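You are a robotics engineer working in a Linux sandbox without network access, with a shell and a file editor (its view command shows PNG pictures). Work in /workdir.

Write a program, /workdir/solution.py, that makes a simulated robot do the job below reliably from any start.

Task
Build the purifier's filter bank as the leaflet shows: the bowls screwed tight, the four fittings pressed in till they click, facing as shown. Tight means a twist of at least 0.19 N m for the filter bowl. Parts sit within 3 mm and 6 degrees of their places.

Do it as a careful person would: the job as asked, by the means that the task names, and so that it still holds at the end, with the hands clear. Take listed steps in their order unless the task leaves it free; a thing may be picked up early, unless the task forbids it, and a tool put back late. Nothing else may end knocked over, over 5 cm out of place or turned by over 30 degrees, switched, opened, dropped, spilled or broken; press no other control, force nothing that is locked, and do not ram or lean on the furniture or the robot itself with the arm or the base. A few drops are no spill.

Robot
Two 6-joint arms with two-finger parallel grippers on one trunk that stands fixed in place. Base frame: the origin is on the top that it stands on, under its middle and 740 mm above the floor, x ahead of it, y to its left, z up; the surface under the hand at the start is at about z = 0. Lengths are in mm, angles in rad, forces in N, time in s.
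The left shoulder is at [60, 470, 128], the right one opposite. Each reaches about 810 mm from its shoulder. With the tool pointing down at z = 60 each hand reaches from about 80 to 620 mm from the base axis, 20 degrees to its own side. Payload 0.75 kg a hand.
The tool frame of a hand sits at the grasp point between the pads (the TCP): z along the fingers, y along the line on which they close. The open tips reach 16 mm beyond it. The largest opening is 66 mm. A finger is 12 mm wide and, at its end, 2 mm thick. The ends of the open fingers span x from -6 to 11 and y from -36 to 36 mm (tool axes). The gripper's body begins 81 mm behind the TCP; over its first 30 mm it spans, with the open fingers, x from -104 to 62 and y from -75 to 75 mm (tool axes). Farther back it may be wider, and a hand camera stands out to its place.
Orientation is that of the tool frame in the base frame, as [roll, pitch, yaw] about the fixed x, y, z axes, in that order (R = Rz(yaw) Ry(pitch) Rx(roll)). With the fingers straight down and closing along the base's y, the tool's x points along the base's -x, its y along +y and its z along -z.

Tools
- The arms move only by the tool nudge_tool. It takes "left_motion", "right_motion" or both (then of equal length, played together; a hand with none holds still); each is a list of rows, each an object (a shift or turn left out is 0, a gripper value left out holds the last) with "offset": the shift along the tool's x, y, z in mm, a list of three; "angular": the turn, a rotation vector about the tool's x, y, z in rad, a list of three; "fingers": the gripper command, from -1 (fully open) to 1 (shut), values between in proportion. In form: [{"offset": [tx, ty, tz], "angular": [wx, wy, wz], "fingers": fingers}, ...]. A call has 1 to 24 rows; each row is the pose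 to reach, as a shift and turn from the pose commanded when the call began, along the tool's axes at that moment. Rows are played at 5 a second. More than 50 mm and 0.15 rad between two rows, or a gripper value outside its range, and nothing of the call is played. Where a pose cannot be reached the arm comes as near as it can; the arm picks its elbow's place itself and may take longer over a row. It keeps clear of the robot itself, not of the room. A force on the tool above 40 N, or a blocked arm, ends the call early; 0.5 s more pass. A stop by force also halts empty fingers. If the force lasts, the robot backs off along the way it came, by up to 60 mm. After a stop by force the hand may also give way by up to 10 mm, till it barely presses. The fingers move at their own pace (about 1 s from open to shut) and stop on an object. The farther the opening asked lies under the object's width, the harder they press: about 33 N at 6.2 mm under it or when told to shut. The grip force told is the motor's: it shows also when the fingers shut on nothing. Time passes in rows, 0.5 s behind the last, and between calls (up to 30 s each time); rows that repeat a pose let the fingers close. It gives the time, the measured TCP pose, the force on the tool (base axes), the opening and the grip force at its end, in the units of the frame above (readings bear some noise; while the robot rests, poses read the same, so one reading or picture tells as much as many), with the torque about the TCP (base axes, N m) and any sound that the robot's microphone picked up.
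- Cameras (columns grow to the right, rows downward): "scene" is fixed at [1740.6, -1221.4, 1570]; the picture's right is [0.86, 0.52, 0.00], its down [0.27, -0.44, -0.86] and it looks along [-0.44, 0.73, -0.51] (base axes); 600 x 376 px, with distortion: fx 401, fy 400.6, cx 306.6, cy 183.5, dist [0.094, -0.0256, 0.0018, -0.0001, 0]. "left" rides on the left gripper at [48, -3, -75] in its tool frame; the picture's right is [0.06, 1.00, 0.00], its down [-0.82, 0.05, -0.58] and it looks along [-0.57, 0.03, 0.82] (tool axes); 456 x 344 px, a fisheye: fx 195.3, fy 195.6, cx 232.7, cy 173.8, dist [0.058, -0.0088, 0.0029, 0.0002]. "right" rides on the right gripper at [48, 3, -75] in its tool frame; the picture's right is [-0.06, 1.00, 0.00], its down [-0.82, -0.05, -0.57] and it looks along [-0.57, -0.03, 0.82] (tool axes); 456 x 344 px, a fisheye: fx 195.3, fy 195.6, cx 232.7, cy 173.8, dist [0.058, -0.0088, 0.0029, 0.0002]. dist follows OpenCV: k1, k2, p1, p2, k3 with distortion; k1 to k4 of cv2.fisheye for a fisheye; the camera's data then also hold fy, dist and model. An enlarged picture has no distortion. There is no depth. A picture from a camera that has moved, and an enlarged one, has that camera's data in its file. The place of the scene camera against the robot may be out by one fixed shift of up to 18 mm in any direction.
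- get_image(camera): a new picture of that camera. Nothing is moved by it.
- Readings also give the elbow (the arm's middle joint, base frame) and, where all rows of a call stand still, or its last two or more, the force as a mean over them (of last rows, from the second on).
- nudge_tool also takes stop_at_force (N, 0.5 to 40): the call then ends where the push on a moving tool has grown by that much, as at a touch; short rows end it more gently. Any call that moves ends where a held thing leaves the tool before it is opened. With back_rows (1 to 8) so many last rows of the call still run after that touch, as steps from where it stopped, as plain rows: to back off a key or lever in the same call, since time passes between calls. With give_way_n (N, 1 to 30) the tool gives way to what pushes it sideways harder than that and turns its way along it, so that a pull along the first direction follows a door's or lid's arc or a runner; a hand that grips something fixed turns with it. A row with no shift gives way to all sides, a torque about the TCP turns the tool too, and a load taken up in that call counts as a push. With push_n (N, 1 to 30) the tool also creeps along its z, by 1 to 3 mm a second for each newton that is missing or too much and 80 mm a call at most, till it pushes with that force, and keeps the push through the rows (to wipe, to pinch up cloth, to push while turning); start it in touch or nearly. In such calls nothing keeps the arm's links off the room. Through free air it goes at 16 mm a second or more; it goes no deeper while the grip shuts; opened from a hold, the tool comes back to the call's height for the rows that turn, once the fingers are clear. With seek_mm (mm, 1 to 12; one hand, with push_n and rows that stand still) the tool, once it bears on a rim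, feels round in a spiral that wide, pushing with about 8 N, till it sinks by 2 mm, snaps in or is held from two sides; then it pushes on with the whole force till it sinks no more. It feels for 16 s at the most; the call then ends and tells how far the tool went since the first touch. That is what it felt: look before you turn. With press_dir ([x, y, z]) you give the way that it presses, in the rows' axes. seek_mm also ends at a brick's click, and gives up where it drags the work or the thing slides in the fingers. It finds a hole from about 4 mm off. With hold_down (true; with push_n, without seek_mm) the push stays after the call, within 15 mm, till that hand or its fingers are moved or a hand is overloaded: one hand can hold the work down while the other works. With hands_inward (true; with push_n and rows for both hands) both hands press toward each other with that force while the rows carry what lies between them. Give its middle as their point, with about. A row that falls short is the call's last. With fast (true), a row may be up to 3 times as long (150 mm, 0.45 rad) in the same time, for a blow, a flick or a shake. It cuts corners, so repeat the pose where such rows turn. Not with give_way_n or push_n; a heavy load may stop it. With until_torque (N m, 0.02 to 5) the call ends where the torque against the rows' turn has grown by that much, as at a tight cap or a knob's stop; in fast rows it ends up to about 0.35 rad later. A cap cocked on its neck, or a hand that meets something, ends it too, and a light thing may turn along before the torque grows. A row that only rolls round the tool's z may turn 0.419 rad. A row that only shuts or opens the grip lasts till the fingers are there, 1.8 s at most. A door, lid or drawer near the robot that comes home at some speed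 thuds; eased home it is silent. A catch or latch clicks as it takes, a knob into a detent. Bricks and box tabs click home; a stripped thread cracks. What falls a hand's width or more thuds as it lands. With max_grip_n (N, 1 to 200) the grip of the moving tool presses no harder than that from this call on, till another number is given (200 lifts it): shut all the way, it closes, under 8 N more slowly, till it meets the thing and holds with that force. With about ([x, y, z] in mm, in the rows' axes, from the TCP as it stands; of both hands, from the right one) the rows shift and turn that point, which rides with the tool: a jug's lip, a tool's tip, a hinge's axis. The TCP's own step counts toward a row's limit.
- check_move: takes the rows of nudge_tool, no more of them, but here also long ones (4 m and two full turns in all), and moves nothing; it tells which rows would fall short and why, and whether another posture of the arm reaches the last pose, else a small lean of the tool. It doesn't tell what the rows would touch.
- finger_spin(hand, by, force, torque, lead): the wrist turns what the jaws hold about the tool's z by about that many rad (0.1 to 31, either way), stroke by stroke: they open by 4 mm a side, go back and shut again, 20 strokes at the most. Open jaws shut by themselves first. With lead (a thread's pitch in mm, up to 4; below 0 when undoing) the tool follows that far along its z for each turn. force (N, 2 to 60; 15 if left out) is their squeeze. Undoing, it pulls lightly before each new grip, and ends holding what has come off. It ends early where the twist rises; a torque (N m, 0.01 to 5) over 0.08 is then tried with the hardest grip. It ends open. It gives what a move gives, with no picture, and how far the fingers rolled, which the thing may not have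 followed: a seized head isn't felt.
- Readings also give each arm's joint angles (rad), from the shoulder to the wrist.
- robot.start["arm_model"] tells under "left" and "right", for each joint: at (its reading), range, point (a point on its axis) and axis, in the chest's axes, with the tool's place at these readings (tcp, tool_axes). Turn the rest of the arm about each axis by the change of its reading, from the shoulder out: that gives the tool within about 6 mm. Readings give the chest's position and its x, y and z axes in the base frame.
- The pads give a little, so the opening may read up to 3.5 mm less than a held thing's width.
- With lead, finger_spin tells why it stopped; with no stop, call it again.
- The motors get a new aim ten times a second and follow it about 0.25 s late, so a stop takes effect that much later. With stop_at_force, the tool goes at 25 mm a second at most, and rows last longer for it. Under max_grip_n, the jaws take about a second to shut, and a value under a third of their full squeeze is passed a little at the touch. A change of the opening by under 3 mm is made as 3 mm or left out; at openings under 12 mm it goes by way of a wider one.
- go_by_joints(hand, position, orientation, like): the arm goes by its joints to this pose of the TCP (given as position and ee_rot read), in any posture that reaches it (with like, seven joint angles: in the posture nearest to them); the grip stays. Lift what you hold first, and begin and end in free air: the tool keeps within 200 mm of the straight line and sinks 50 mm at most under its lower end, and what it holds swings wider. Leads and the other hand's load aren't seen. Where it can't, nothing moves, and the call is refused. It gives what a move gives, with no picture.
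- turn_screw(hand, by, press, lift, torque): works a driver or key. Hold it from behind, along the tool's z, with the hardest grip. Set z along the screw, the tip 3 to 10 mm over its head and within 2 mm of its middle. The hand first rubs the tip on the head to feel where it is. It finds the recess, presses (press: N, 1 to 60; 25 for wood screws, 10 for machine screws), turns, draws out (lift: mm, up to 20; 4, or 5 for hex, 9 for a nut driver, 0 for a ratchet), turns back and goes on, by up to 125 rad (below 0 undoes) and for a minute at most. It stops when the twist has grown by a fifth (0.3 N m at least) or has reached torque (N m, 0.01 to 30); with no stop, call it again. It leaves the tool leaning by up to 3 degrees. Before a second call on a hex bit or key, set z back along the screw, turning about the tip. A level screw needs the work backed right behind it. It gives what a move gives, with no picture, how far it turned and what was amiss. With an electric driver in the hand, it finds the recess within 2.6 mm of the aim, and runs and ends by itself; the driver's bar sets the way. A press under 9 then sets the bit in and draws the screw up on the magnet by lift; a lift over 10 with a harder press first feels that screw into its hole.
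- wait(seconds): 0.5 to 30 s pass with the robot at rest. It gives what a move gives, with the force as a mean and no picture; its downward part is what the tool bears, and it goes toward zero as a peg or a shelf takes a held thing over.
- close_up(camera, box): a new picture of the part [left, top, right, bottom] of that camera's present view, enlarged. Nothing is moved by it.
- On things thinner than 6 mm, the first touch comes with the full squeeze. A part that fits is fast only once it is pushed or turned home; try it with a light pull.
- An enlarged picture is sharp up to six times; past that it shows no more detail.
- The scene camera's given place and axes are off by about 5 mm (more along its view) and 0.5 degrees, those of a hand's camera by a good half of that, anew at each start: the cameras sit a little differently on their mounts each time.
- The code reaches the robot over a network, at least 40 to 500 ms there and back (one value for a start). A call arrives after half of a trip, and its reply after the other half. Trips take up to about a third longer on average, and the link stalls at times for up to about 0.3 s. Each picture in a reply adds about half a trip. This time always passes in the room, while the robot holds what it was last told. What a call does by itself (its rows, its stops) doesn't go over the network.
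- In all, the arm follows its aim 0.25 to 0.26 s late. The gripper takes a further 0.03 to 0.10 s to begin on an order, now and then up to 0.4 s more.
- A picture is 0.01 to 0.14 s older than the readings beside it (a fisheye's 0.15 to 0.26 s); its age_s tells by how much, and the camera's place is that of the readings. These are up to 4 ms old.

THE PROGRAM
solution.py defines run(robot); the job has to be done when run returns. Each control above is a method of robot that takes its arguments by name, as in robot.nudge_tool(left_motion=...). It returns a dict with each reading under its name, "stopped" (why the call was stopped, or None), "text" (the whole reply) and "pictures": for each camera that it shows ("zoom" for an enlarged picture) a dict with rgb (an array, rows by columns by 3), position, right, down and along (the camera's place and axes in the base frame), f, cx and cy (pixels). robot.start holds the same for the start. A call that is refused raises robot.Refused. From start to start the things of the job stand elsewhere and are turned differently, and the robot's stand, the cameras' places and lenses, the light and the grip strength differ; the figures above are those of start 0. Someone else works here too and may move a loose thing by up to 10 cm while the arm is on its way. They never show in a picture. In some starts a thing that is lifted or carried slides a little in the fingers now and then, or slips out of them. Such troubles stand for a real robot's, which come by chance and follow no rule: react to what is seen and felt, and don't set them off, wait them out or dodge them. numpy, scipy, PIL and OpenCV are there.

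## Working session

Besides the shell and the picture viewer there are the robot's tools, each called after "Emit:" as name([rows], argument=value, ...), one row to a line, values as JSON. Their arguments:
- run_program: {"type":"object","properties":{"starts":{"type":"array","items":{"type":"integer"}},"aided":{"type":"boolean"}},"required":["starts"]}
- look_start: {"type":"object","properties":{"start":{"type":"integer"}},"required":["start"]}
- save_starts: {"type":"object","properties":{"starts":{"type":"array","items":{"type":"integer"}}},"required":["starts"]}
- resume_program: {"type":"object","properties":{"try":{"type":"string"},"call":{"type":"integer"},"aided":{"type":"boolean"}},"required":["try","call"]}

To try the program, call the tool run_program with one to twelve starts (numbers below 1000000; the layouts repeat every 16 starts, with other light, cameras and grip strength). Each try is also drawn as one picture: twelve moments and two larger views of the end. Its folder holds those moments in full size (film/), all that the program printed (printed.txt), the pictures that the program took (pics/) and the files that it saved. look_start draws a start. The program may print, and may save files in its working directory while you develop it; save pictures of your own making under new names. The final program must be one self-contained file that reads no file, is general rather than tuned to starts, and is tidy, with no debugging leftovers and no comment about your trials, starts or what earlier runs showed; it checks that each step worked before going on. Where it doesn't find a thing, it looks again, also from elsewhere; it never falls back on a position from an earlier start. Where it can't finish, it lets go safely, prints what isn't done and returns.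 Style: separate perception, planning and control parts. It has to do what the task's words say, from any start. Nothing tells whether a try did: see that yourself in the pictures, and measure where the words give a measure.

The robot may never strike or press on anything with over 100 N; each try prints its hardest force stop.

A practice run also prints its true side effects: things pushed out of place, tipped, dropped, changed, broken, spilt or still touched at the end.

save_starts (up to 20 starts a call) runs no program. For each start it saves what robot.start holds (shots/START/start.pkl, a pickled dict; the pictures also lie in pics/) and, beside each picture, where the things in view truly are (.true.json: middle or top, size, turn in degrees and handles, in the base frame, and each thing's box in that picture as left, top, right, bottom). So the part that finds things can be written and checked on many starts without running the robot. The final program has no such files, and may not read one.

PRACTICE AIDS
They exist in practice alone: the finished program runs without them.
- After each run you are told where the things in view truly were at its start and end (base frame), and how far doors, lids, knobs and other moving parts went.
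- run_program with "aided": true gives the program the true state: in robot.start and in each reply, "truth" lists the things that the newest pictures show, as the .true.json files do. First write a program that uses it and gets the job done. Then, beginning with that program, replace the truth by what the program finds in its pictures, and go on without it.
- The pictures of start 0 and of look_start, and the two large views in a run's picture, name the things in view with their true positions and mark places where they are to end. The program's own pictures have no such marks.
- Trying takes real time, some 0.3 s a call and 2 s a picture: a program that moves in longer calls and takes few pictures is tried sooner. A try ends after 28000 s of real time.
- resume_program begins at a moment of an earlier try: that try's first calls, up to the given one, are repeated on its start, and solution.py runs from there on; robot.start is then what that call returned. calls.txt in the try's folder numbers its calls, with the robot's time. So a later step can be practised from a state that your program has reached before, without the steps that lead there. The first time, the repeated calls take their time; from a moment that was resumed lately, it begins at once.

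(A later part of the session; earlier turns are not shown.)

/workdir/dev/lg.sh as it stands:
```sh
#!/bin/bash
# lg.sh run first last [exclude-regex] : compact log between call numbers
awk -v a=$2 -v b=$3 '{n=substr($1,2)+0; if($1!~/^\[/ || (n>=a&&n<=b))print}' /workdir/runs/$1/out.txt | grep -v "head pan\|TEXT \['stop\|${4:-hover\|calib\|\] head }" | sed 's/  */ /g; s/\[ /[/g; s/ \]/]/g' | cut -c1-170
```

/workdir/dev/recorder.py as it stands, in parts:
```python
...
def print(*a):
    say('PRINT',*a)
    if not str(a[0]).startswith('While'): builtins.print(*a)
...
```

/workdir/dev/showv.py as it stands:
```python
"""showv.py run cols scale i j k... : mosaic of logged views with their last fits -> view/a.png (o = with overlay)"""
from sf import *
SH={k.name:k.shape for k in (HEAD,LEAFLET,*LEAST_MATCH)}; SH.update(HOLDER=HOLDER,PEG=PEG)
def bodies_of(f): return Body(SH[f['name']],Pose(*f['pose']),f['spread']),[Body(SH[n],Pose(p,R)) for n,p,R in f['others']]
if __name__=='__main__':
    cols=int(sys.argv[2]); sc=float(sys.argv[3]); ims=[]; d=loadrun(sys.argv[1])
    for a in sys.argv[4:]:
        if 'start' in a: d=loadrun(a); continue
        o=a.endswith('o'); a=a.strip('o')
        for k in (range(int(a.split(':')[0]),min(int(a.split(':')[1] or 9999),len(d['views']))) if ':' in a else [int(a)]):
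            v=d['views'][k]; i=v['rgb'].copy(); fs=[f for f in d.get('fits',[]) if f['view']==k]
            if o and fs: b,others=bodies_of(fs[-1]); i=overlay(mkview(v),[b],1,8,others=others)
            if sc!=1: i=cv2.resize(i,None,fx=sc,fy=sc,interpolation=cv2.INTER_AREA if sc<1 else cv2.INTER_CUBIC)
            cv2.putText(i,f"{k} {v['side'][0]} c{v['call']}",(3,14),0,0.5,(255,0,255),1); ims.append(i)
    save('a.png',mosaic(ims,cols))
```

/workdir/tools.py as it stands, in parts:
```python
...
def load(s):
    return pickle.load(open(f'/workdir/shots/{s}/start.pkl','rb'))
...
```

```bash
cd /workdir; cat src/60_planning.py src/22_hand.py
```

```text
# ======================================================================================
# Planning
# ======================================================================================

BACK_OFF = 55.0   # how far a hand stands back along its axis before and after a grasp
HOVER = 13.0      # how far a part stands over its seat while it is looked at
LIFT = 32.0       # how far a part is raised straight up from where it stood
LEAST_ROOM, TIGHT_ROOM = 1.0, -1.0   # the room to spare round a hand as a rule, and at a pinch
WORKING_X = 405.0


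class Room:
    """The space that some bodies take up."""

    def __init__(self, bodies):
        solids = [(*body.pose.at([a, b]), radius) for body in bodies for a, b, radius in body.shape.solids]
        a, b, self.radii = (np.array(column) for column in zip(*solids, (-Z * 999, -Z * 998, 0)))
        self.starts, self.axes, self.lengths = a, unit(b - a), np.linalg.norm(b - a, axis=1)
        faces = [np.c_[f[:, :3] @ body.pose.R.T, f[:, 3] - f[:, :3] @ body.pose.R.T @ body.pose.p]
                 for body in bodies for f in body.shape.faces] + [np.array([[0, 0, 1, 999]])]
        self.faces, self.firsts = np.vstack(faces), np.cumsum([0] + [len(f) for f in faces[:-1]])

    def distances(self, points):
        heights = points @ self.axes.T - (self.starts * self.axes).sum(1)
        squares = (points ** 2).sum(1)[:, None] - 2 * points @ self.starts.T + (self.starts ** 2).sum(1)
        radial = np.sqrt(np.maximum(squares - heights ** 2, 0)) - self.radii
        axial = np.maximum(-heights, heights - self.lengths) - 0.6
        rounds = np.maximum(radial, axial)
        rounds = np.where((radial > 0) & (axial > 0), np.hypot(radial, axial), rounds)
        blocks = np.maximum.reduceat(points @ self.faces[:, :3].T + self.faces[:, 3], self.firsts, axis=1)
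        return np.minimum(rounds.min(1), blocks.min(1))

    def hand_clearance(self, tool, opening):
        points, needs = hand_points(round(opening))
        return float((self.distances(tool.at(points)) - needs).min())

    def clearance(self, arm, tool, opening, floor=TRAY_RIM, load=None):
        """The least room round an arm and its load; that round its links counts half. The fingertips
        may go down to a floor, which is known well; all else keeps above a tray's rim round that floor."""
        points, needs = hand_points(round(opening))
        heights = tool.at(points)[:, 2] - needs - np.where(points[:, 2] > -12, floor - 3, min(floor + 8, TRAY_RIM))
        links, radii = arm.kinematics.links(tool)
        least = min(self.hand_clearance(tool, opening), heights.min(), (self.distances(links) - radii).min() / 2,
                    links[-1, 2] - 60)
        if load:
            skin = (tool @ load.hold).at(load.part.kind.shape.skin)
            least = min(least, self.distances(skin).min(), skin[:, 2].min() - TRAY_RIM)
        return float(least)


def posture_cost(arm, tool):
    """How awkward a pose is for an arm, without bound where it cannot be taken."""
    kinematics = arm.kinematics
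    stretch = kinematics.stretch(tool)
    if stretch > 594:
        return np.inf
    q = arm.model.readings(tool)
    if q[4] < 0.3 or np.any(q < kinematics.LOW + 0.08) or np.any(q > kinematics.HIGH - 0.08):
        return np.inf
    return (max(stretch - 545, 0) / 25) ** 2 + (q[3] / 1.6) ** 2 + (q[5] / 2.5) ** 2 + (max(0.7 - q[4], 0) / 0.4) ** 2


def crowding_cost(clearance, least=LEAST_ROOM):
    return np.inf if clearance < least else (max(9 - clearance, 0) / 3.3) ** 2


def backed(tool, distance=BACK_OFF):
    return tool.shifted(-distance * tool.axis)


def clear_of(kind, tool):
    """The poses by which a hand leaves a part. From a seal, the fingers first go straight up."""
    return [tool.shifted(Z * 9), backed(tool.shifted(Z * 9), BACK_OFF - 9)] if kind is SEAL else [backed(tool)]


def opened(width, stand):
    """The opening with which a part is met or left: narrow on the crowded head, else wide."""
    return min(width + (9 if stand.seat else 15), FULL_OPENING)


def cheapest(options, further_cost):
    """Of pairs of first cost and option, the pair that is least once a further cost is added."""
    best = (np.inf, None)
    for cost, option in sorted(options, key=lambda pair: pair[0]):
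        if cost >= best[0]:
            break
        best = min(best, (cost + further_cost(option), option), key=lambda pair: pair[0])
    return best


@dataclass(eq=False)
class Stand:
    """Where a part stands or is to stand: poses that are as good as each other, how far it goes
    straight up from there to get clear, and its seat if that is on the head. A final stand is
    one at which it is pressed home."""

    poses: list
    rise: float = LIFT
    seat: tuple = None
    final: bool = False


@dataclass
class Move:
    """One carry of a part: the arm, the pose to which its grasp refers, and where the part goes."""

    cost: float
    arm: Arm = None
    part: Part = None
    pose: Pose = None
    grasp: Grasp = None
    target: Stand = None


class Planner:
    """Chooses grasps, postures and paths that keep the arms clear of the world and of each other."""

    REGRASP_COST = 5.0

    def __init__(self, world, arms):
        self.world, self.arms, self.least_room = world, arms, LEAST_ROOM

    def other(self, arm):
        return self.arms[1 - self.arms.index(arm)]

    def room(self, but=None):
        return Room(self.world.bodies(but))

    def room_with_other_arm(self, arm):
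        other = self.other(arm)
        elbow, wrist = other.kinematics.chain(other.kinematics.inverse(other.tool))[2][2:4]
        bodies = [Body(hand_shape(round(other.opening)), other.tool), Body(Shape(solids=[(elbow, wrist, 42)]), Pose())]
        return Room(self.world.bodies() + bodies)

    # -- stands --------------------------------------------------------------------------

    def stand_of(self, part):
        rise = part.kind.entries[0] + HOVER - part.pose.p[2] if part.seat else LIFT
        return Stand(part.kind.alike(self.world.pose_of(part)), rise, part.seat)

    def stand_on(self, kind, seat, final=True, yaw=None):
        z = TUBE_TOP + 5 if kind is SEAL else LOOSE if kind.clicks and not final else kind.home
        pose = self.world.head @ upright((*seat, z), (kind.facing or 0.0) if yaw is None else yaw)
        return Stand(kind.alike(pose), kind.entries[0] + HOVER - z, seat, final)

    def stations(self, part):
        """The stands at which a part can be put down to be taken again in another way."""
        kind, world, yaws = part.kind, self.world, np.arange(0, 360, 30) * DEG
        taken = [other.seat for other in world.parts if other is not part]
        seats = [seat for seat in (PORTS if kind.clicks else SOCKETS if kind is TUBE else []) if seat not in taken]
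        stands = [self.stand_on(kind, seat, False, yaw) for seat in seats
                  for yaw in (yaws + 15 * DEG if kind.facing is not None else [0.0])]
        points = world.clearings + list(world.head.at([(112, y, 0) for y in (-30, 0, 30, 60)]))
        poses = [Pose(point) for point in points if kind.radius > 15]
        if part.pose and part.pose.axis[2] < 0.7:
            poses += [part.pose.turned_about(part.pose.at(kind.middle), Z * yaw) for yaw in yaws[1:]]
        if not kind.clicks:
            poses += [upright(point, yaw) @ pose for point in world.clearings for yaw in yaws for pose in kind.lying(0)]
        room = self.room(part)
        return stands + [Stand(kind.alike(pose)) for pose in poses if room.distances(pose.at(kind.shape.skin)).min() > 8]

    # -- picking and placing -------------------------------------------------------------

    def access(self, arm, kind, stand, grasp, room, least_room):
        """The cost of the best way for an arm to be at a stand with a grasp, and the part's pose then."""
        floor = min(stand.poses[0].at(kind.shape.skin)[:, 2].min() - 1, TRAY_RIM)

        def postures(pose):
            tool = pose @ grasp.tool
            cost = posture_cost(arm, tool) if tool.axis[2] < -0.3 else np.inf
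            if cost < np.inf:
                cost = max(cost, posture_cost(arm, backed(tool)), posture_cost(arm, tool.shifted(Z * stand.rise)))
            return cost

        def crowding(pose):
            tool, least = pose @ grasp.tool, np.inf
            steps = [(backed(tool, d), opened(grasp.width, stand)) for d in (0, 18, 36, BACK_OFF)]
            steps += [(tool.shifted(Z * z), grasp.width) for z in np.linspace(0, stand.rise, int(stand.rise / 25) + 2)]
            for step, opening in steps:
                least = min(least, room.clearance(arm, step, opening, floor))
                if least < least_room:
                    break
            return crowding_cost(least, least_room)

        return cheapest([(postures(pose), pose) for pose in stand.poses], crowding)

    def pushing(self, part):
        """The best way to push a seal down its tube."""
        world, kind = self.world, part.kind
        room = Room([Body(LEAFLET.shape, world.leaflet)]
                    + [world.body_of(other) for other in world.parts if other.pose and other.seat != part.seat])
        stand = Stand(kind.alike(world.head @ upright((*part.seat, kind.home))), TUBE_TOP + HOVER - kind.home, part.seat)
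        pushes = SEAL_SLIDES if part.pose.p[2] > kind.home + 7 else SEAL_PRESSES
        ways = [(*self.access(arm, kind, stand, push, room, self.least_room), arm, push)
                for arm, push in product(self.arms, pushes)]
        cost, pose, arm, push = min(ways, key=lambda way: way[0] + way[3].cost)
        return Move(cost, arm, part, pose, push, stand) if cost < np.inf else Move(cost)

    def route(self, part, target):
        """The first carry of the best way to get a part to a stand, straight or by a station."""
        kind, room, source = part.kind, self.room(part), self.stand_of(part)
        ways = list(product(self.arms, kind.grasps))

        @lru_cache(None)
        def access(stand, arm, grasp):
            return self.access(arm, kind, stand, grasp, room, self.least_room)

        def carry(start, end, bound):
            """The best arm and grasp from one stand to another, the first of which is weighed first."""
            options = [(grasp.cost + access(start, arm, grasp)[0], (arm, grasp)) for arm, grasp in ways]
            return cheapest([option for option in options if option[0] < bound], lambda way: access(end, *way)[0])

        (cost, way), end = carry(source, target, np.inf), target
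        if cost > self.REGRASP_COST:
            for station in self.stations(part):
                first, first_way = carry(source, station, cost - self.REGRASP_COST)
                if first < np.inf:
                    total = self.REGRASP_COST + first + carry(target, station, cost - self.REGRASP_COST - first)[0]
                    if total < cost:
                        cost, way, end = total, first_way, station
        if cost == np.inf:
            return Move(cost)
        arm, grasp = way
        return Move(cost, arm, part, access(source, arm, grasp)[1], grasp, end)

    def landing(self, arm, stands):
        """Of some stands, the one at which an arm best puts down its load, and the load's pose there."""
        load, room = arm.load, self.room()
        grasp = Grasp(load.hold.inverse(), load.width)
        options = [(*self.access(arm, load.part.kind, stand, grasp, room, TIGHT_ROOM), stand) for stand in stands]
        cost, pose, stand = min(options, key=lambda option: option[0], default=(np.inf, None, None))
        return (stand, pose) if cost < np.inf else None

    # -- shifting the head ---------------------------------------------------------------

    def forks(self, goal, world=None):
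        """For each arm a way to straddle the head so that it can be slid to a pose, or None."""
        world = world or self.world
        start = world.head
        heads = [start.twisted(start.twist_to(goal) * share) for share in np.linspace(0, 1, 5)]
        rooms = [Room(world.with_head_at(head).bodies()) for head in heads]
        choice = WALL_FORKS + (BOWL_FORKS if all(world.is_done(BOWL, seat) for seat in SOCKETS) else [])
        found = []
        for arm in self.arms:
            def crowding(fork):
                steps = [(room, head @ fork.tool) for room, head in zip(rooms, heads)]
                steps += [(room, backed(tool, d)) for room, tool in (steps[0], steps[-1]) for d in (25, BACK_OFF)]
                return crowding_cost(min(room.clearance(arm, tool, fork.width) for room, tool in steps))

            options = [(fork.cost + max(posture_cost(arm, backed(head @ fork.tool, d))
                                        for head, d in product((start, goal), (0, BACK_OFF))), fork)
                       for fork in choice if fork.tool.p[1] * arm.sign > 0]
            found.append(cheapest(options, crowding)[1])
        return found if all(found) else None

    def working_place(self):
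        """The nearest place to the robot, down to where both arms reach all seats well, to which the
        head can be slid without touching the leaflet, and from which it can be slid back once built."""
        head, leaflet = self.world.head, Room([Body(LEAFLET.shape, self.world.leaflet)])
        built = copy(self.world)
        built.parts = [Part(kind, upright((*seat, kind.home), kind.facing or 0.0), seat, True) for kind, seat in STEPS]
        back = np.linspace((WALL_X - 2, -150, 2), (WALL_X - 2, 150, 2), 16)
        for x in np.arange(min(WORKING_X, head.p[0]), head.p[0] + 1, 5):
            goal = upright((x, head.p[1], 0))
            if leaflet.distances(goal.at(back)).min() > 10 and self.forks(goal) and self.forks(goal, built):
                return goal
        return head

    # -- screwing ------------------------------------------------------------------------

    def stroke(self, part):
        """The best arm and grasp for turning a bowl, with the yaws between which it can swing. The
        steeper the hand stands, the better it feels the twist."""
        room, best = self.room(part), (np.inf, None)
        for arm, grasp in product(self.arms, grasps((0, 0, 97), 53, [0], (0, 8, 15, 22, 30, 40), 6.0)):
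            toward = bearing(self.world.pose_of(part).p - arm.kinematics.shoulder) - self.world.head.yaw

            def fits(yaw):
                tools = [self.world.head @ upright((*part.seat, z), yaw) @ grasp.tool for z in (BOWL.home, THREAD_START)]
                return (all(posture_cost(arm, tool) < 2.6 for tool in [*tools, backed(tools[1])])
                        and room.clearance(arm, tools[0], FULL_OPENING) > 4)

            ends = [list(takewhile(fits, toward + way * np.arange(0, 126, 5) * DEG))[-1:] for way in (1, -1)]
            if all(ends) and ends[0][0] - ends[1][0] > 0.5:
                (first,), (last,) = ends
                best = min(best, (3.0 / (first - last) + 2.5 * lean_of(grasp.tool), (arm, grasp, first, last)),
                           key=lambda pair: pair[0])
        return best[1]

    # -- paths ---------------------------------------------------------------------------

    def path(self, arm, goal, opening):
        """Joint readings, one a row, that take an arm to a pose: straight up, across by the
        joints and straight down, as low as leaves enough room."""
        room, start = self.room_with_other_arm(arm), arm.tool
        opening = max(opening, arm.opening)

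        def clearance(tool):
            return room.clearance(arm, tool, opening, load=arm.load)

        ends = [(tool.p, clearance(tool)) for tool in (start, goal)]
        best = (-np.inf, None, None)
        for height, middle in product((0, 110, 150, 190, 240, 300), (False, True)):
            vias = [within_reach(arm, tool.shifted(Z * max(height - tool.p[2], 0))) for tool in (start, goal)]
            if middle:
                halfway = (vias[0].p + vias[1].p) / 2
                vias.insert(1, within_reach(arm, vias[0].twisted(vias[0].twist_to(vias[1]) / 2).shifted(
                    Z * 30 + X * max(420 - halfway[0], 0))))
            qs = arm.line(start, vias[0], arm.FAST)
            for a, b in zip(vias, vias[1:]):
                qs += arm.arc(a, b)
            qs += arm.line(vias[-1], goal, arm.FAST)
            if any(q[4] < 0.15 or np.any(q < arm.kinematics.LOW) or np.any(q > arm.kinematics.HIGH) for q in qs):
                continue
            tools = [arm.model.tool(q) for q in in_steps(qs, 2)]
            found = np.array([clearance(tool) for tool in tools])
            wanted = [min([18] + [free + 0.25 * np.linalg.norm(tool.p - p) for p, free in ends]) for tool in tools]
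            spare = (found - wanted).min()
            if spare > -1.5:
                return qs
            best = max(best, (spare, found.min(), qs), key=lambda option: option[0])
        if best[2] is None or best[1] < min(2, *(free - 1 for _, free in ends)):
            raise Trouble(f"the {arm.side} arm has no clear way")
        return best[2]


def in_steps(qs, count):
    return qs[:1] + [a + (b - a) * (i + 1) / count for a, b in zip(qs, qs[1:]) for i in range(count)]


def parking(arm):
    return Pose((330, arm.sign * 440, 290), tool_axes(0, 0.1))


def viewpoint(arm, target, distance, heading=0.0, lean=0.2, roll=0.0):
    """A pose from which a hand points at a target, leaning further where it has to reach."""
    for lean in np.arange(lean, 1.15, 0.03):
        axes = tool_axes(bearing(target - arm.kinematics.shoulder) + arm.sign * heading, lean) @ turn(-Z * arm.sign * roll)
        tool = Pose(target - axes[:, 2] * distance, axes)
        if arm.kinematics.stretch(tool) < 580:
            break
    return within_reach(arm, tool)


def within_reach(arm, tool, stretch=594.0):
    """A pose drawn toward the shoulder till the arm reaches it."""
    while arm.kinematics.stretch(tool) > stretch:
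        tool = tool.shifted(4 * unit((arm.kinematics.shoulder - tool.p + arm.kinematics.HAND * tool.axis) * [1, 1, 0.1]))
    return tool
# --------------------------------------------------------------------------------------
# The hand, in the tool's frame
# --------------------------------------------------------------------------------------

FULL_OPENING = 66.0
# Sections of a finger: z, least and greatest x, and its inner and outer face beyond the opening.
FINGER = np.array([[15.5, -2.5, 7.5, 0.0, 2.0], [0.0, -9.0, 12.0, 1.3, 9.5], [-35.0, -24.0, 21.0, 4.3, 25.0],
                   [-50.0, -29.0, 30.0, 5.6, 29.0], [-60.0, -24.0, 26.0, 6.5, 29.0], [-75.0, -19.0, 22.0, 6.5, 29.0]])
TIP_X, TIP_Z, TIP_HALF_WIDTH = 2.5, 15.5, 5.0
PAD = np.array([TIP_X, 0.0, 8.0])
# Boxes round the rail, its plate, the two cameras and the wrist: the spans of x, y and z.
HAND_BOXES = [((-18, 18), (-75, 75), (-102, -75)), ((-32, 30), (-45, 45), (-104, -94)),
              ((37, 61), (-11, 11), (-94, -73)), ((-112, -58), (-22, 22), (-140, -96)),
              ((-38, 28), (-30, 30), (-200, -104))]


def finger_section(z, opening, side, grown=0.0, count=2):
    low, high, inner, outer = (np.interp(-z, -FINGER[:, 0], column) for column in FINGER.T[1:])
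    return np.array([[x, side * (opening / 2 + y), z] for x in np.linspace(low - grown, high + grown, count)
                     for y in (inner - grown, outer + grown)])


def finger_pieces(opening, grown=0.0):
    return [np.vstack([finger_section(z + grown, opening, side, grown) for z in pair])
            for side in (-1, 1) for pair in zip(FINGER[:-1, 0], FINGER[1:, 0])]


def box_points(spans, step):
    """Points on the faces of a box."""
    axes = [np.linspace(low, high, int((high - low) / step) + 2) for low, high in spans]
    grid = np.array(list(product(*axes)))
    return grid[((grid == grid.min(0)) | (grid == grid.max(0))).any(1)]


@lru_cache(None)
def hand_shape(opening):
    shape = Shape(blocks=finger_pieces(opening))
    for spans in HAND_BOXES:
        shape.block(*spans)
    return shape


@lru_cache(None)
def hand_points(opening):
    """Points on the hand, each with the room that it needs round it."""
    fingers = np.vstack([finger_section(z, opening, side, count=3 if z > -15 else 4)
                         for z in (15.5, 8, 0, -10, -20, -35, -50, -62) for side in (-1, 1)])
    body = np.vstack([box_points(spans, 17 if spans[2][0] > -150 else 34) for spans in HAND_BOXES])
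    points = np.vstack([fingers, body])
    return points, np.interp(-points[:, 2], [-12, 0, 70], [0, 0.7, 4])


@dataclass(eq=False)
class Grasp:
    """The tool's pose in a thing's frame, the thing's width between the jaws, and how poor a
    choice it is."""

    tool: Pose
    width: float
    cost: float = 0.0


def grasps(point, width, headings, leans, pad=3.0, above=-99.0, cost=0.0):
    """Grasps with level jaws that hold a point of a thing at z = pad of the tool, or nearer to the
    tips where these have to stay above some height of the thing. Angles are in degrees."""
    found = []
    for heading, lean in product(headings, leans):
        R, depth = tool_axes(heading * DEG, lean * DEG), pad
        if abs(lean) < 80:
            free = point[2] - above - TIP_HALF_WIDTH * abs(np.sin(lean * DEG))
            depth = max(pad, TIP_Z - free / np.cos(lean * DEG))
        awkward = ((abs(lean) - 15) / 40) ** 2 + 0.7 * (lean < 0)
        found.append(Grasp(Pose(point - R @ [TIP_X, 0, depth], R), width, cost + awkward))
    return found


def corner_grasps(point, width):
    """Leaning grasps in which the lowest corners of the fingertips lie beside a point."""
    return [Grasp(Pose(point - R @ (TIP_X + TIP_HALF_WIDTH, 0, TIP_Z), R), width, (lean / 25) ** 2)
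            for lean in (10, 16, 22, 28, 34, 40) for R in [tool_axes(0, lean * DEG)]]


def rim_grasps(point, width, headings, leans, pad, cost):
    """Grasps across a cylinder that lies along x, for which the jaws need not be level."""
    found = []
    for heading, lean, side in product(headings, leans, (1, -1)):
        fingers = tool_axes(heading * DEG, lean * DEG)[:, 2]
        jaws = side * unit(np.cross(X, fingers))
        R = np.array([np.cross(jaws, fingers), jaws, fingers]).T
        found.append(Grasp(Pose(point - R @ [TIP_X, 0, pad], R), width, cost + (lean / 60) ** 2))
    return found
```

```bash
cd /workdir; grep -h "left the tool\|slipped\|thud" runs/02[0-4]_start*/out.txt | grep -v TEXT | cut -c1-150 | head; grep -c "left the tool" runs/02*_start*/out.txt | grep -v ":0"; python3 - <<'E'
import pickle,numpy as np
d=pickle.load(open('/workdir/runs/024_start30/log.pkl','rb'))
for i in (253,269,297,303,305):
    print(i,[(t['name'],t['centre'],t['yaw'],t['tilt']) for t in d['views'][i]['truth'] if 'elbow' in t['name'] or 'inlet' in t['name']], len(d['views'][i]['truth']))
print([t['name'] for t in d['views'][303]['truth']])
E
dev/lg.sh 024_start17 20 262 "hover\|calib\|] head \|found\|load\|loose\|grip\|at grasp" | cut -c1-140 | head -70
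```

```text
[12 379s] STOPPED nudge_tool stopped in row 5 (right hand): the held thing left the tool; the commanded pose is now the measured one
<run_path>.Stopped: stopped in row 5 (right hand): the held thing left the tool; the commanded pose is now the measured one
[13 381s] STOPPED nudge_tool stopped in row 6 (right hand): the held thing left the tool; the commanded pose is now the measured one
[13 381s] PRINT While fitting the filter bowl: stopped in row 6 (right hand): the held thing left the tool; the commanded pose is now the measured one
[1167 1520s] STOPPED nudge_tool stopped in row 13 (right hand): the held thing left the tool; the commanded pose is now the measured one
[1161 1515s] STOPPED nudge_tool stopped in row 13 (right hand): the held thing left the tool; the commanded pose is now the measured one
runs/021_start5/out.txt:3
runs/023_start5/out.txt:3
runs/024_start16/out.txt:2
runs/024_start30/out.txt:2
253 [] 16
269 [] 16
297 [] 16
303 [] 16
305 [] 16
['filter head', 'core tube', 'rubber seal', 'sediment cartridge', 'end cap', 'core tube', 'rubber seal', 'carbon cartridge', 'end cap', 'core tube', 'rubber seal', 'mineral cartridge', 'end cap', 'filter bowl', 'filter bowl', 'filter bowl']
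[50 88s] leaflet [((0.57), ([308. , 29.3, 0.]), 3)]
[247 529s] === STEP blue inlet elbow -123.0 False
[247 529s] slide from [509.8 21.8 0.] 4.0 to [405. 21.8 0.] 0.0
[247 529s] forks [(15, ([-66., 108., 48.]), 15), (15, ([-66., -106., 48.]), 5)]
[261 558s] PRINT While fitting the blue inlet elbow: there is no way to get the blue inlet elbow to its seat.
[261 558s] PRINT While fitting the blue inlet elbow: there is no way to get the blue inlet elbow to its seat.
[261 558s] PRINT While fitting the blue inlet elbow: there is no way to get the blue inlet elbow to its seat.
[261 558s] PRINT While fitting the blue inlet elbow: there is no way to get the blue inlet elbow to its seat.
[261 558s] PRINT While fitting the blue inlet elbow: there is no way to get the blue inlet elbow to its seat.
[261 558s] PRINT While fitting the blue inlet elbow: there is no way to get the blue inlet elbow to its seat.
[261 558s] PRINT While fitting the blue inlet elbow: there is no way to get the blue inlet elbow to its seat.
[261 558s] PRINT While fitting the blue inlet elbow: there is no way to get the blue inlet elbow to its seat.
[261 558s] PRINT While fitting the blue inlet elbow: there is no way to get the blue inlet elbow to its seat.
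[261 558s] PRINT Giving up: fitting the blue inlet elbow does not work out.
[261 558s] === STEP tidy
[261 558s] slide from [404.9 19. 0.] 0.1 to [509.8 21.8 0.] 4.0
[261 558s] forks [(15, ([-66., 108., 48.]), 15), (15, ([-67., -120., 48.]), 5)]
```

```bash
cd /workdir; dev/lg.sh 024_start17 45 250 "hover\|calib\|] head " | cut -c1-200 | head -50; grep -h "should be\|hard to see\|not between" runs/024_start*/out.txt | cut -c1-120
```

```text
[50 88s] leaflet [((0.57), ([308. , 29.3, 0.]), 3)]
[50 88s] found rubber seal 3 [((0.82), ([489., 326., 4.]), (1.0)), ((0.81), ([491., 406., 4.]), (1.0)), ((0.8), ([486., 246., 4.]), (1.0))]
[50 88s] found yellow outlet elbow 1 [((0.45), ([573., 288., 6.]), (1.0))]
[50 88s] found blue inlet elbow 1 [((0.38), ([575., 408., 6.]), (1.0))]
[50 88s] found red stopper 1 [((0.59), ([570., 236., 6.]), (1.0))]
[50 88s] found core tube 3 [((0.69), ([408., 328., 4.]), (1.0)), ((0.65), ([411., 408., 4.]), (1.0)), ((0.63), ([406., 248., 4.]), (1.0))]
[50 88s] found pressure gauge 1 [((0.48), ([574., 354., 6.]), (1.0))]
[50 88s] found end cap 3 [((0.63), ([595., -211., 4.]), (1.0)), ((0.6), ([593., -291., 4.]), (1.0)), ((0.6), ([592., -370., 4.]), (1.0))]
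[50 88s] found mineral cartridge 1 [((0.71), ([516., -289., 4.]), (1.0))]
[50 88s] found carbon cartridge 1 [((0.71), ([514., -369., 4.]), (1.0))]
[50 88s] found sediment cartridge 1 [((0.5), ([517., -210., 4.]), (1.0))]
[50 88s] found filter bowl 3 []
[54 108s] found filter bowl 1 []
[58 117s] found filter bowl 1 []
[62 125s] found filter bowl 1 []
[66 134s] found filter bowl 1 []
[70 141s] found filter bowl 1 []
[74 150s] found filter bowl 1 []
[78 160s] found filter bowl 1 []
[82 169s] found filter bowl 1 []
[86 178s] found filter bowl 1 []
[90 187s] found filter bowl 1 []
[95 198s] found filter bowl 1 []
[99 206s] found filter bowl 1 []
[103 214s] found filter bowl 1 []
[107 223s] found filter bowl 1 [((0.2), ([467., 225., 28.]), (0.0))]
[112 235s] found filter bowl 1 []
[116 243s] found filter bowl 1 []
[120 252s] found filter bowl 1 []
[124 260s] found filter bowl 1 []
[128 267s] found filter bowl 1 []
[132 276s] found filter bowl 1 []
[136 285s] found filter bowl 1 []
[140 294s] found filter bowl 1 []
[144 303s] found filter bowl 1 []
[148 312s] found filter bowl 1 []
[153 323s] found filter bowl 1 []
[157 332s] found filter bowl 1 []
[161 340s] found filter bowl 1 []
[165 348s] found filter bowl 1 []
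[169 358s] found filter bowl 1 []
[173 367s] found filter bowl 1 []
[177 376s] found filter bowl 1 [((0.22), ([474., 426., 28.]), (0.0))]
[182 387s] found filter bowl 1 []
[186 395s] found filter bowl 1 []
[190 404s] found filter bowl 1 []
[194 412s] found filter bowl 1 []
[198 419s] found filter bowl 1 []
[202 428s] found filter bowl 1 []
[206 437s] found filter bowl 1 []
[317 438s] PRINT While fitting the rubber seal: the rubber seal is not where it should be.
[287 469s] PRINT While fitting the rubber seal: the rubber seal is not where it should be.
[435 711s] PRINT While fitting the rubber seal: the rubber seal is not where it should be.
[419 641s] PRINT While fitting the rubber seal: the rubber seal is not where it should be.
[1012 1331s] PRINT While fitting the blue inlet elbow: the blue inlet elbow is not between the fingers.
[1021 1336s] PRINT While fitting the blue inlet elbow: the blue inlet elbow was hard to see.
[333 460s] PRINT While fitting the rubber seal: the rubber seal is not where it should be.
```

```bash
cd /workdir; cat src/35_search.py; cat src/30_vision.py
```

```text
# --------------------------------------------------------------------------------------
# Searching pictures for things that rest on the table or a tray
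# --------------------------------------------------------------------------------------


@dataclass
class Rest:
    """A way in which a thing rests, with the yaws and the step in mm by which it is searched."""

    pose: Pose
    yaws: np.ndarray = field(default_factory=lambda: np.zeros(1))
    step: float = 3.0

    @property
    def yaw_step(self):
        return np.ptp(self.yaws[:2])


def ramp(value, low, high):
    return np.clip((value - low) / (high - low), 0, 1)


def colour_map(rgb, colour):
    """How well each pixel fits a colour, from 0 to 1."""
    r, g, b = np.moveaxis(np.log(cv2.GaussianBlur(rgb, (0, 0), 0.8) + 10), -1, 0)
    brightest, darkest = np.maximum(np.maximum(r, g), b), np.minimum(np.minimum(r, g), b)
    if colour == "red":
        return ramp(r - np.maximum(g, b), 0.3, 0.5)
    if colour == "green":
        return ramp(g - np.maximum(r, b), 0.03, 0.12)
    if colour == "blue":
        return ramp(b - r, 0.22, 0.4) * ramp(b - g, 0.0, 0.1)
    if colour == "yellow":
        return ramp(g - b, 0.33, 0.5) * ramp(np.abs(r - g - 0.15), 0.3, 0.18)
    plain = ramp(brightest - darkest, 0.4, 0.25)
    level = brightest - np.percentile(brightest, 75)
    if colour == "black":
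        return plain * ramp(level, -0.45, -0.8)
    if colour == "white":
        return plain * ramp(darkest - np.percentile(brightest, 75), -0.45, -0.15)
    if colour == "clear":
        return ramp(r - b, 0.22, 0.08) * ramp(b - r, 0.4, 0.25) * ramp(level, -1.1, -0.7)
    return plain * (0.5 + 0.5 * ramp(level, -1.0, -0.5))


class Clues:
    """A view's edges and colours, without what known things account for."""

    def __init__(self, view, known=()):
        self.view, self.free, self.maps = view, view.clear.copy(), {}
        smooth = cv2.GaussianBlur(view.rgb, (0, 0), 1.0)
        dx, dy = (cv2.Sobel(smooth, cv2.CV_32F, *order) for order in ((1, 0), (0, 1)))
        thin = cv2.Canny(dx.astype(np.int16), dy.astype(np.int16), 14, 26, L2gradient=True) > 0
        doubled = np.dstack([(dx * dx - dy * dy).sum(2), 2 * (dx * dy).sum(2)])
        strength = np.linalg.norm(doubled, axis=2)
        self.edges = (doubled * (thin / (strength + 1500))[..., None]).astype(np.float32)
        for body in known:
            self.explain(body)

    def explain(self, body):
        for corners in body.shape.hulls(1.5):
            self.view.cover(body.pose.at(corners), self.free)
        self.maps = {}

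    def map(self, key):
        """A colour's map, or for a number the edges' directions spread by so many pixels. The
        last channel tells where the map counts."""
        if key not in self.maps:
            if isinstance(key, str):
                values = colour_map(self.view.rgb, key)[..., None]
            else:
                values = cv2.GaussianBlur(self.edges, (0, 0), key) * key * 2.5
                values /= np.maximum(np.linalg.norm(values, axis=2, keepdims=True), 1)
            self.maps[key] = np.dstack([values * self.free[..., None], self.free]).astype(np.float32)
        return self.maps[key]

    def sample(self, key, pixels):
        grid = np.clip(pixels, -1e4, 1e4).astype(np.float32)
        return cv2.remap(self.map(key), grid, None, cv2.INTER_LINEAR, borderMode=cv2.BORDER_CONSTANT)

    def support(self, pixels, normals, spread):
        """For each row of pixels: the shares that lie on edges with these normals, and that count."""
        found = self.sample(float(np.clip(np.round(2 * spread) / 2, 1.5, 16)), pixels)
        x, y = normals.T
        return np.array([found[..., 0] * (x * x - y * y) + found[..., 1] * 2 * x * y, found[..., 2]]).mean(2)

    def support_at(self, points, tangents, shifts, blur):
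        spread = blur * self.view.f / np.linalg.norm(points.mean(0) - self.view.pose.p)
        normals = edge_normals(self.view, points, tangents)
        return self.support(self.view.pixels(points + shifts[:, None]), normals, spread)


def match(clues, kind, pose, shifts, blur):
    """How well a kind of thing, at a pose moved by each of some shifts, fits all views."""
    shape = kind.shape
    paint = pose.at(shape.paint) + shifts[:, None]
    samples = [clue.sample(kind.colour, clue.view.pixels(paint)).mean(1) for clue in clues]
    coloured, seen = np.sum(samples, axis=0).T
    score = ramp(coloured / (seen + 0.05), 0.2, 0.75)
    if score.max() < 0.2:
        return 0 * score
    clues = [clue for clue, sample in zip(clues, samples) if sample[:, 1].max() > 0]
    if shape.grain:
        met, seen = sum(clue.support_at(pose.at(shape.grain), pose.axis, shifts, 4.0) for clue in clues)
        score *= ramp(met / (seen + 0.2), 0.0, 0.35)
    total = 0
    for clue in clues:
        eye = pose.local(clue.view.pose.p)
        points, tangents = shape.edges(eye, shape.spacing)
        keep = ~shape.hides(points, eye, -0.25)
        total = total + clue.support_at(pose.at(points[keep]), tangents[keep] @ pose.R.T, shifts, blur)
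    return score * total[0] / (total[1] + 0.4)


def level_grid(half, step):
    line = np.arange(-half, half + 1e-6, step)
    return np.stack(np.meshgrid(line, line, [0.0]), axis=-1).reshape(-1, 3)


def polish(clues, kind, pose, step, yaw_step):
    """The best match near a pose, and the pose that gives it."""
    for scale in (1.0, 0.4):
        shifts, tried = level_grid(2 * step * scale, step * scale / 2), []
        for yaw in np.array([-0.6, -0.3, 0, 0.3, 0.6]) * yaw_step * scale if yaw_step else [0]:
            turned = pose.turned_about(pose.at(kind.middle), Z * yaw)
            scores = match(clues, kind, turned, shifts, max(1.2, step * scale * 0.6))
            tried.append((scores.max(), turned.shifted(shifts[scores.argmax()])))
        score, pose = max(tried, key=lambda pair: pair[0])
    return score, pose


def search(clues, kind, rests, area, count=1, least=0.2):
    """Up to so many things of a kind, in some rests within an area, as pairs of score and pose."""
    candidates = []
    for rest in rests:
        half = 7 * rest.step
        shifts = level_grid(half, rest.step)
        xs, ys = (np.arange(low + half, high + half, 2 * half + rest.step) for low, high in np.transpose(area))
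        for yaw in rest.yaws:
            for middle in ((x, y, 0) for x in xs for y in ys):
                pose = upright(middle, yaw) @ rest.pose
                scores = match(clues, kind, pose, shifts, 0.6 * rest.step)
                candidates.append((scores.max(), pose.shifted(shifts[scores.argmax()]), rest))
    candidates = sorted((c for c in candidates if c[0] > 0.4 * least), key=lambda c: -c[0])[:8 + 4 * count]
    found = []
    while len(found) < count and candidates:
        polished = [(*polish(clues, kind, pose, rest.step, rest.yaw_step), rest) for _, pose, rest in candidates]
        polished.sort(key=lambda c: -c[0])
        score, pose, _ = polished[0]
        if score < least:
            break
        found.append((score, pose))
        for clue in clues:
            clue.explain(Body(kind.shape, pose))
        candidates = [c for c in polished if c[0] > 0.7 * least
                      and np.linalg.norm(c[1].at(kind.middle) - pose.at(kind.middle)) > 1.8 * kind.radius]
    return found


def locate(view, body, others=()):
    """Tries a body all over its spread, and leaves it where its edges fit the picture best."""
    prior = body.pose
    points, tangents = visible_edges(view, body, others)
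    if len(points) < 8:
        return Fit()
    pixels, normals = view.pixels(points), edge_normals(view, points, tangents)
    moves = np.array([(view.pixels(points + 0.01 * (twist[:3] + np.cross(twist[3:], points - prior.p))) - pixels)
                      / 0.01 for twist in body.spread.T])
    _, sizes, ways = np.linalg.svd((moves * normals).sum(2).T / np.sqrt(len(points)), full_matrices=False)
    sizes, ways = sizes[:3], ways[:3]
    step = 1.5
    while np.prod(2 * np.floor(3 * sizes / step) + 1) > 9000:
        step *= 1.15
    lines = [np.arange(-count, count + 1) * step / size for size, count in zip(sizes, np.floor(3 * sizes / step))]
    weights = np.stack(np.meshgrid(*lines), axis=-1).reshape(-1, len(sizes)) @ ways
    weights = weights[np.linalg.norm(weights, axis=1) < 3.3]
    met, seen = Clues(view).support(pixels + np.tensordot(weights, moves, 1), normals, 1.2 * step)
    scores = met / (seen + 0.2) - 0.006 * (weights ** 2).sum(1)
    starts = [np.zeros(len(moves))]
    for _ in range(4):
        starts.append(weights[scores.argmax()])
        scores[np.linalg.norm((weights - starts[-1]) @ ways.T * sizes, axis=1) < 3 * step] = -9
    results = []
    for start in starts:
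        body.pose = prior.twisted(body.spread @ start)
        fit = fit_body(view, body, others, (int(3 * step + 4), 6, 4, 3, 3), prior)
        results.append((fit.share * min(1, fit.count / len(points)) - 0.004 * fit.surprise, fit, body.pose))
    _, fit, body.pose = max(results, key=lambda result: result[0])
    return fit
# ======================================================================================
# Perception: pictures and the fitting of edges
# ======================================================================================


def camera_pose(picture):
    axes = np.array([picture["right"], picture["down"], picture["along"]], float).T
    return Pose(picture["position"], Rotation.from_matrix(axes).as_matrix())


def lens_pixels(picture, pose, points):
    """Where points appear in a camera's own, distorted picture."""
    x, y, z = pose.local(points).T
    k = picture["dist"]
    if picture["model"] == "fisheye":
        radius = np.hypot(x, y) + 1e-9
        angle = np.arctan2(radius, z)
        scale = angle * (1 + sum(k[i] * angle ** (2 * i + 2) for i in range(4))) / radius
    else:
        square = (x * x + y * y) / z ** 2
        scale = (1 + k[0] * square + k[1] * square ** 2) / z
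    return np.c_[picture["cx"] + picture["f"] * x * scale, picture["cy"] + picture["fy"] * y * scale]


class View:
    """An undistorted picture and the camera's pose as well as it is known."""

    def __init__(self, picture, pose):
        self.rgb = picture["rgb"].astype(np.float32)
        self.f, self.centre = picture["f"], np.array([picture["cx"], picture["cy"]])
        self.pose = pose
        self.clear = np.ones(self.rgb.shape[:2], np.uint8)

    def pixels(self, points):
        local = self.pose.local(points)
        return self.centre + self.f * local[..., :2] / np.maximum(local[..., 2:], 1e-3)

    def rays(self, pixels):
        flat = (np.asarray(pixels, float) - self.centre) / self.f
        return unit(flat @ self.pose.R[:, :2].T + self.pose.axis)

    def on_level(self, pixels, z):
        rays = self.rays(pixels)
        return self.pose.p + rays * (z - self.pose.p[2]) / rays[..., 2:]

    def sample(self, image, pixels):
        """An image's values at a two-dimensional array of pixels."""
        grid = np.clip(pixels, -1e4, 1e4).astype(np.float32)
        return cv2.remap(image, grid[..., 0], grid[..., 1], cv2.INTER_LINEAR, borderMode=cv2.BORDER_REPLICATE)

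    def shows(self, pixels):
        """Which pixels lie in the picture and are not covered by the robot's own hand."""
        height, width = self.clear.shape
        u, v = np.moveaxis(np.clip(np.round(pixels), -1, 1e4).astype(int), -1, 0)
        inside = (u >= 3) & (u < width - 3) & (v >= 3) & (v < height - 3)
        return inside & (self.clear[np.clip(v, 0, height - 1), np.clip(u, 0, width - 1)] > 0)

    def cover(self, corners, mask):
        """Clears a mask within the outline of a convex thing."""
        depth = self.pose.local(corners)[:, 2] - 15
        front, back = depth > 0, depth <= 0
        if front.any():
            share = depth[front, None] / (depth[front, None] - depth[back])
            cuts = corners[front, None] + share[..., None] * (corners[back] - corners[front, None])
            pixels = self.pixels(np.vstack([corners[front], cuts.reshape(-1, 3)]))
            cv2.fillConvexPoly(mask, cv2.convexHull(np.clip(pixels, -3e4, 3e4).astype(np.int32)), 0)


def visible_edges(view, body, others, spacing=8.0):
    """A body's edge points in view, some pixels apart, with their directions."""
    eye = view.pose.p
    step = spacing * np.linalg.norm(body.pose.p - eye) / view.f
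    points, tangents = body.shape.edges(body.pose.local(eye), step)
    keep = ~body.shape.hides(points, body.pose.local(eye), -0.25)
    points, tangents = body.pose.at(points[keep]), tangents[keep] @ body.pose.R.T
    keep = view.shows(view.pixels(points))
    for other in others:
        if other is not body:
            keep &= ~other.shape.hides(other.pose.local(points), other.pose.local(eye), 0.6)
    return points[keep], tangents[keep]


def edge_normals(view, points, tangents):
    along = unit(view.pixels(points + 0.05 * tangents) - view.pixels(points))
    return np.c_[along[:, 1], -along[:, 0]]


def nearest_edges(view, pixels, normals, reach):
    """For each pixel: how far along its normal the likeliest edge lies, and if one does."""
    steps = np.arange(-reach - 3, reach + 4)
    line = pixels[:, None] + steps[None, :, None] * normals[:, None]
    sideways = normals[:, None, ::-1] * [-1, 1]
    profile = np.mean([view.sample(view.rgb, line + k * sideways) for k in range(-2, 3)], axis=0)
    slope = np.linalg.norm(gaussian_filter1d(profile, 1.0, axis=1, order=1), axis=2) / np.sqrt(3)
    before, middle, after = slope[:, :-2], slope[:, 1:-1], slope[:, 2:]
    peak = (middle > before) & (middle >= after) & (middle > 1.8) & (np.abs(steps[1:-1]) <= reach)
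    score = peak * np.sqrt(middle) * np.exp(-2.0 * (steps[1:-1] / reach) ** 2)
    best = (np.arange(len(pixels)), score.argmax(1))
    fraction = 0.5 * (before[best] - after[best]) / (before[best] - 2 * middle[best] + after[best] - 1e-9)
    return steps[1:-1][best[1]] + np.clip(fraction, -1, 1), score[best] > 0


@dataclass
class Fit:
    """How well a body's edges were found: their number in view, the share that was met, the
    squared distance gone in units of the spread, and the information that they give on the pose."""

    count: int = 0
    share: float = 0.0
    surprise: float = 0.0
    information: np.ndarray = field(default_factory=lambda: np.zeros((6, 6)))


def fit_body(view, body, others=(), reaches=(10, 6, 4, 3), prior=None):
    """Moves a body, within its spread about a prior pose, till its edges lie on the picture's."""
    prior = prior or body.pose
    weights = np.linalg.lstsq(body.spread, prior.twist_to(body.pose), rcond=None)[0]
    fit = Fit()
    for reach in reaches:
        points, tangents = visible_edges(view, body, others)
        if len(points) < 8:
            return Fit()
        normals = edge_normals(view, points, tangents)
        offsets, found = nearest_edges(view, view.pixels(points), normals, reach)
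        local = view.pose.local(points)
        slope = np.c_[normals, -(normals * local[:, :2]).sum(1) / local[:, 2]] * view.f / local[:, 2:]
        slope = slope @ view.pose.R.T
        jacobian = np.c_[slope, np.cross(points - body.pose.p, slope)]
        design, change = jacobian @ body.spread, np.zeros(len(weights))
        for scale in np.geomspace(reach / 2, max(0.5, reach / 8), 6):
            trust = found / (1 + ((offsets - design @ change) / scale) ** 2) / 1.5 ** 2
            normal = design.T @ (trust[:, None] * design) + np.eye(len(weights))
            change = np.linalg.solve(normal, design.T @ (trust * offsets) - weights)
        weights = weights + change
        body.pose = prior.twisted(body.spread @ weights)
        met = found & (np.abs(offsets - design @ change) < np.clip(0.2 * view.f / local[:, 2], 1.0, 1.6))
        fit = Fit(len(points), float(met.mean()), weights @ weights, jacobian.T @ (trust[:, None] * jacobian))
    return fit


# --------------------------------------------------------------------------------------
# Finding the head
# --------------------------------------------------------------------------------------

HEAD_AREA = np.array([[240, -330], [760, 330]])


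def plan_view(view, area, z, step=1.0):
    """The picture laid flat on a level plane (rows along x), and where it shows that plane."""
    x, y = np.meshgrid(*(np.arange(low, high, step) for low, high in area.T), indexing="ij")
    pixels = view.pixels(np.stack([x, y, np.full(x.shape, z)], axis=-1))
    return view.sample(cv2.GaussianBlur(view.rgb, (0, 0), 0.8), pixels), view.shows(pixels)


def ring_response(slopes, radius, width):
    """For each cell: how much brighter it gets outward across a ring round that cell."""
    half = int(radius + 3 * width + 1)
    x, y = np.mgrid[-half:half + 1, -half:half + 1]
    distance = np.hypot(x, y) + 1e-6
    ring = np.exp(-0.5 * ((distance - radius) / width) ** 2)
    ring /= ring.sum() * distance
    return sum(cv2.filter2D(slope, -1, (ring * d).astype(np.float32)) for slope, d in zip(slopes, (x, y)))


def head_marks(view):
    """The middles of the collars and ports in the head's frame, and their pixels."""
    flat, shown = plan_view(view, HEAD_AREA, COLLAR_TOP - 1)
    slopes = np.gradient(cv2.GaussianBlur(np.log(flat.min(2) + 30), (0, 0), 1))
    slopes = [slope * shown / (np.hypot(*slopes) + 0.015) for slope in slopes]
    white = cv2.blur(((flat.min(2) > 0.7 * flat.max(2)) & (flat.min(2) > 70)).astype(np.float32), (15, 15))
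    scales = (0.92, 1.0, 1.08)
    collars = white * np.max([ring_response(slopes, 26.5 * s, 1.3) - 0.5 * ring_response(slopes, 34 * s, 1.3)
                              for s in scales], axis=0)
    holes = white * np.clip(ring_response(slopes, 5, 1), 0, 1)
    marks = np.array([(*xy, COLLAR_TOP) for xy in SOCKETS] + [(*xy, PORT_TOP) for xy in PORTS])
    maps = [collars] * 3 + [holes] * 4
    slack = [np.pad(maximum_filter(m, 13), 160) for m in (collars, holes)]
    rows, columns = collars.shape
    best = (-1.0, None)
    for yaw in np.arange(-40, 41, 2) * DEG:
        for scale in scales:
            cells = np.round(scale * marks @ turn(Z * yaw).T)[:, :2].astype(int) + 160
            total = sum(slack[i >= 3][x:x + rows:2, y:y + columns:2] for i, (x, y) in enumerate(cells))
            if total.max() > best[0]:
                best = (total.max(), cells - 160 + 2 * np.array(np.unravel_index(total.argmax(), total.shape)))
    found = []
    for mark, response, cell in zip(marks, maps, best[1]):
        corner = np.maximum(cell - 6, 0)
        patch = response[corner[0]:corner[0] + 13, corner[1]:corner[1] + 13]
        if patch.size and patch.max() > 0.3:
            xy = HEAD_AREA[0] + corner + np.unravel_index(patch.argmax(), patch.shape)
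            found.append((mark, view.pixels(np.r_[xy, COLLAR_TOP - 1])))
    return found


def find_head(view, others=()):
    """Searches a picture for the head. Gives its body and the fit, or None."""
    found = head_marks(view)
    if len(found) < 5:
        return None
    marks, pixels = (np.array(part) for part in zip(*found))
    flat = view.on_level(pixels, COLLAR_TOP - 1)
    a, b = ((p - p.mean(0))[:, :2] @ [1, 1j] for p in (marks, flat))
    axes = turn(Z * np.angle((b * a.conj()).sum()))
    guess = Pose((flat.mean(0) - axes @ marks.mean(0)) * [1, 1, 0], axes)
    sigmas = np.array([20, 20, 15, 0.08, 0.08, 0.08])
    solved = least_squares(lambda w: np.r_[(view.pixels(guess.twisted(w * sigmas).at(marks)) - pixels).ravel(), 2 * w],
                           np.zeros(6), loss="soft_l1", f_scale=2)
    body = Body(HEAD.shape, guess.twisted(solved.x * sigmas), np.diag(sigmas / 2))
    return body, fit_body(view, body, others, (8, 6, 4, 3, 3))
```

```bash
cd /workdir/dev; export OMP_NUM_THREADS=1 OPENBLAS_NUM_THREADS=1; python3 showv.py 024_start17 4 0.8 18:22 024_start30 18:22; sed -n 1,60p sf.py | cut -c1-200
```

```text
"""offline shape fitting"""
import sys,pickle,cv2,numpy as np
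sys.path[:0]=['/workdir','/workdir/dev']
from lib import *
from tools import save,mosaic
np.set_printoptions(suppress=True,linewidth=200,precision=2)
def loadrun(r):
    d=pickle.load(open(f'/workdir/runs/{r}/log.pkl','rb'))
    for v in d['views']:
        if 'png' in v: v['rgb']=cv2.imdecode(v['png'],1)
    return d
def mkview(d):
    v=View(d,Pose(d['p'],d['R'])); v.q=d['q']; v.tool=Pose(*d['tool']); v.opening=d['opening']; v.side=d['side']; return v
def overlay(v,bodies,sc=2,spacing=5,col=(255,0,255),others=None,img=None):
    im=cv2.resize(v.rgb.astype(np.uint8),None,fx=sc,fy=sc,interpolation=cv2.INTER_CUBIC) if img is None else img
    for b in bodies:
        p,t=visible_edges(v,b,bodies if others is None else others,spacing)
        for u in v.pixels(p): cv2.circle(im,tuple(np.round((u+.5)*sc-.5).astype(int)),1,col,-1)
    return im
def shapefit(views,make,params,free,reaches=(14,10,6,4,3,3),sig=0.5):
    """make(params)->(Shape,Pose). free: names. each view gets a small camera shift."""
    params=dict(params); base=[v.pose for v in views]; off=np.zeros((len(views),3))
    def pts(par,k,o,step):
        s,pose=make(par); v=views[k]; eye=pose.local(base[k].p+o)
        return s,pose,eye
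    for reach in reaches:
        J=[];r=[];F=[]
        for k,v in enumerate(views):
            v.pose=base[k].shifted(off[k])
            s,pose=make(params); eye=pose.local(v.pose.p)
            step=4*np.linalg.norm(pose.p-v.pose.p)/v.f
            P,T=s.edges(eye,step); keep=~s.hides(P,eye,-0.25); W=pose.at(P); keep&=v.shows(v.pixels(W))
            N=edge_normals(v,W,T@pose.R.T); px=v.pixels(W)
            o,found=nearest_edges(v,px,N,reach)
            cols=[]
            for n in free:
                for h in (1e-3,-1e-3,1e-5):
                    s2,p2=make({**params,n:params[n]+h}); P2,_=s2.edges(p2.local(v.pose.p),step)
                    if len(P2)==len(P): break
                cols.append(((v.pixels(p2.at(P2))-px)*N).sum(1)/h)
            for kk in range(len(views)):
                for a in np.eye(3):
                    cols.append(((v.pixels(W-a*1e-3)-px)*N).sum(1)/1e-3*(kk==k))
            J.append(np.array(cols).T[keep]); r.append(o[keep]); F.append(found[keep])
        J=np.vstack(J); r=np.concatenate(r); F=np.concatenate(F)
        prior=np.r_[[1/3.**2]*len(free),[1/sig**2]*off.size]; cur=np.r_[np.zeros(len(free)),off.ravel()]
        dx=np.zeros(J.shape[1])
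        for sc in np.geomspace(reach/2,max(.5,reach/8),8):
            w=F/(1+((r-J@dx)/sc)**2)
            H=J.T@(w[:,None]*J)+np.diag(prior); dx=np.linalg.solve(H,J.T@(w*r)-prior*cur)
        for n,d in zip(free,dx): params[n]+=d
        off+=dx[len(free):].reshape(-1,3)
    sd=np.sqrt(np.diag(np.linalg.inv(H)))
    for k,v in enumerate(views): v.pose=base[k].shifted(off[k])
    print(' '.join(f'{n}={params[n]:.2f}({s:.2f})' for n,s in zip(free,sd)),'share',round(float((F&(abs(r-J@dx)<1)).mean()),2),'off',off.ravel())
    return params
def tri(views,pix):
    A=np.zeros((3,3));b=np.zeros(3)
    for v,u in zip(views,pix):
        d=v.rays(np.array(u,float)); M=np.eye(3)-np.outer(d,d); A+=M; b+=M@v.pose.p
```

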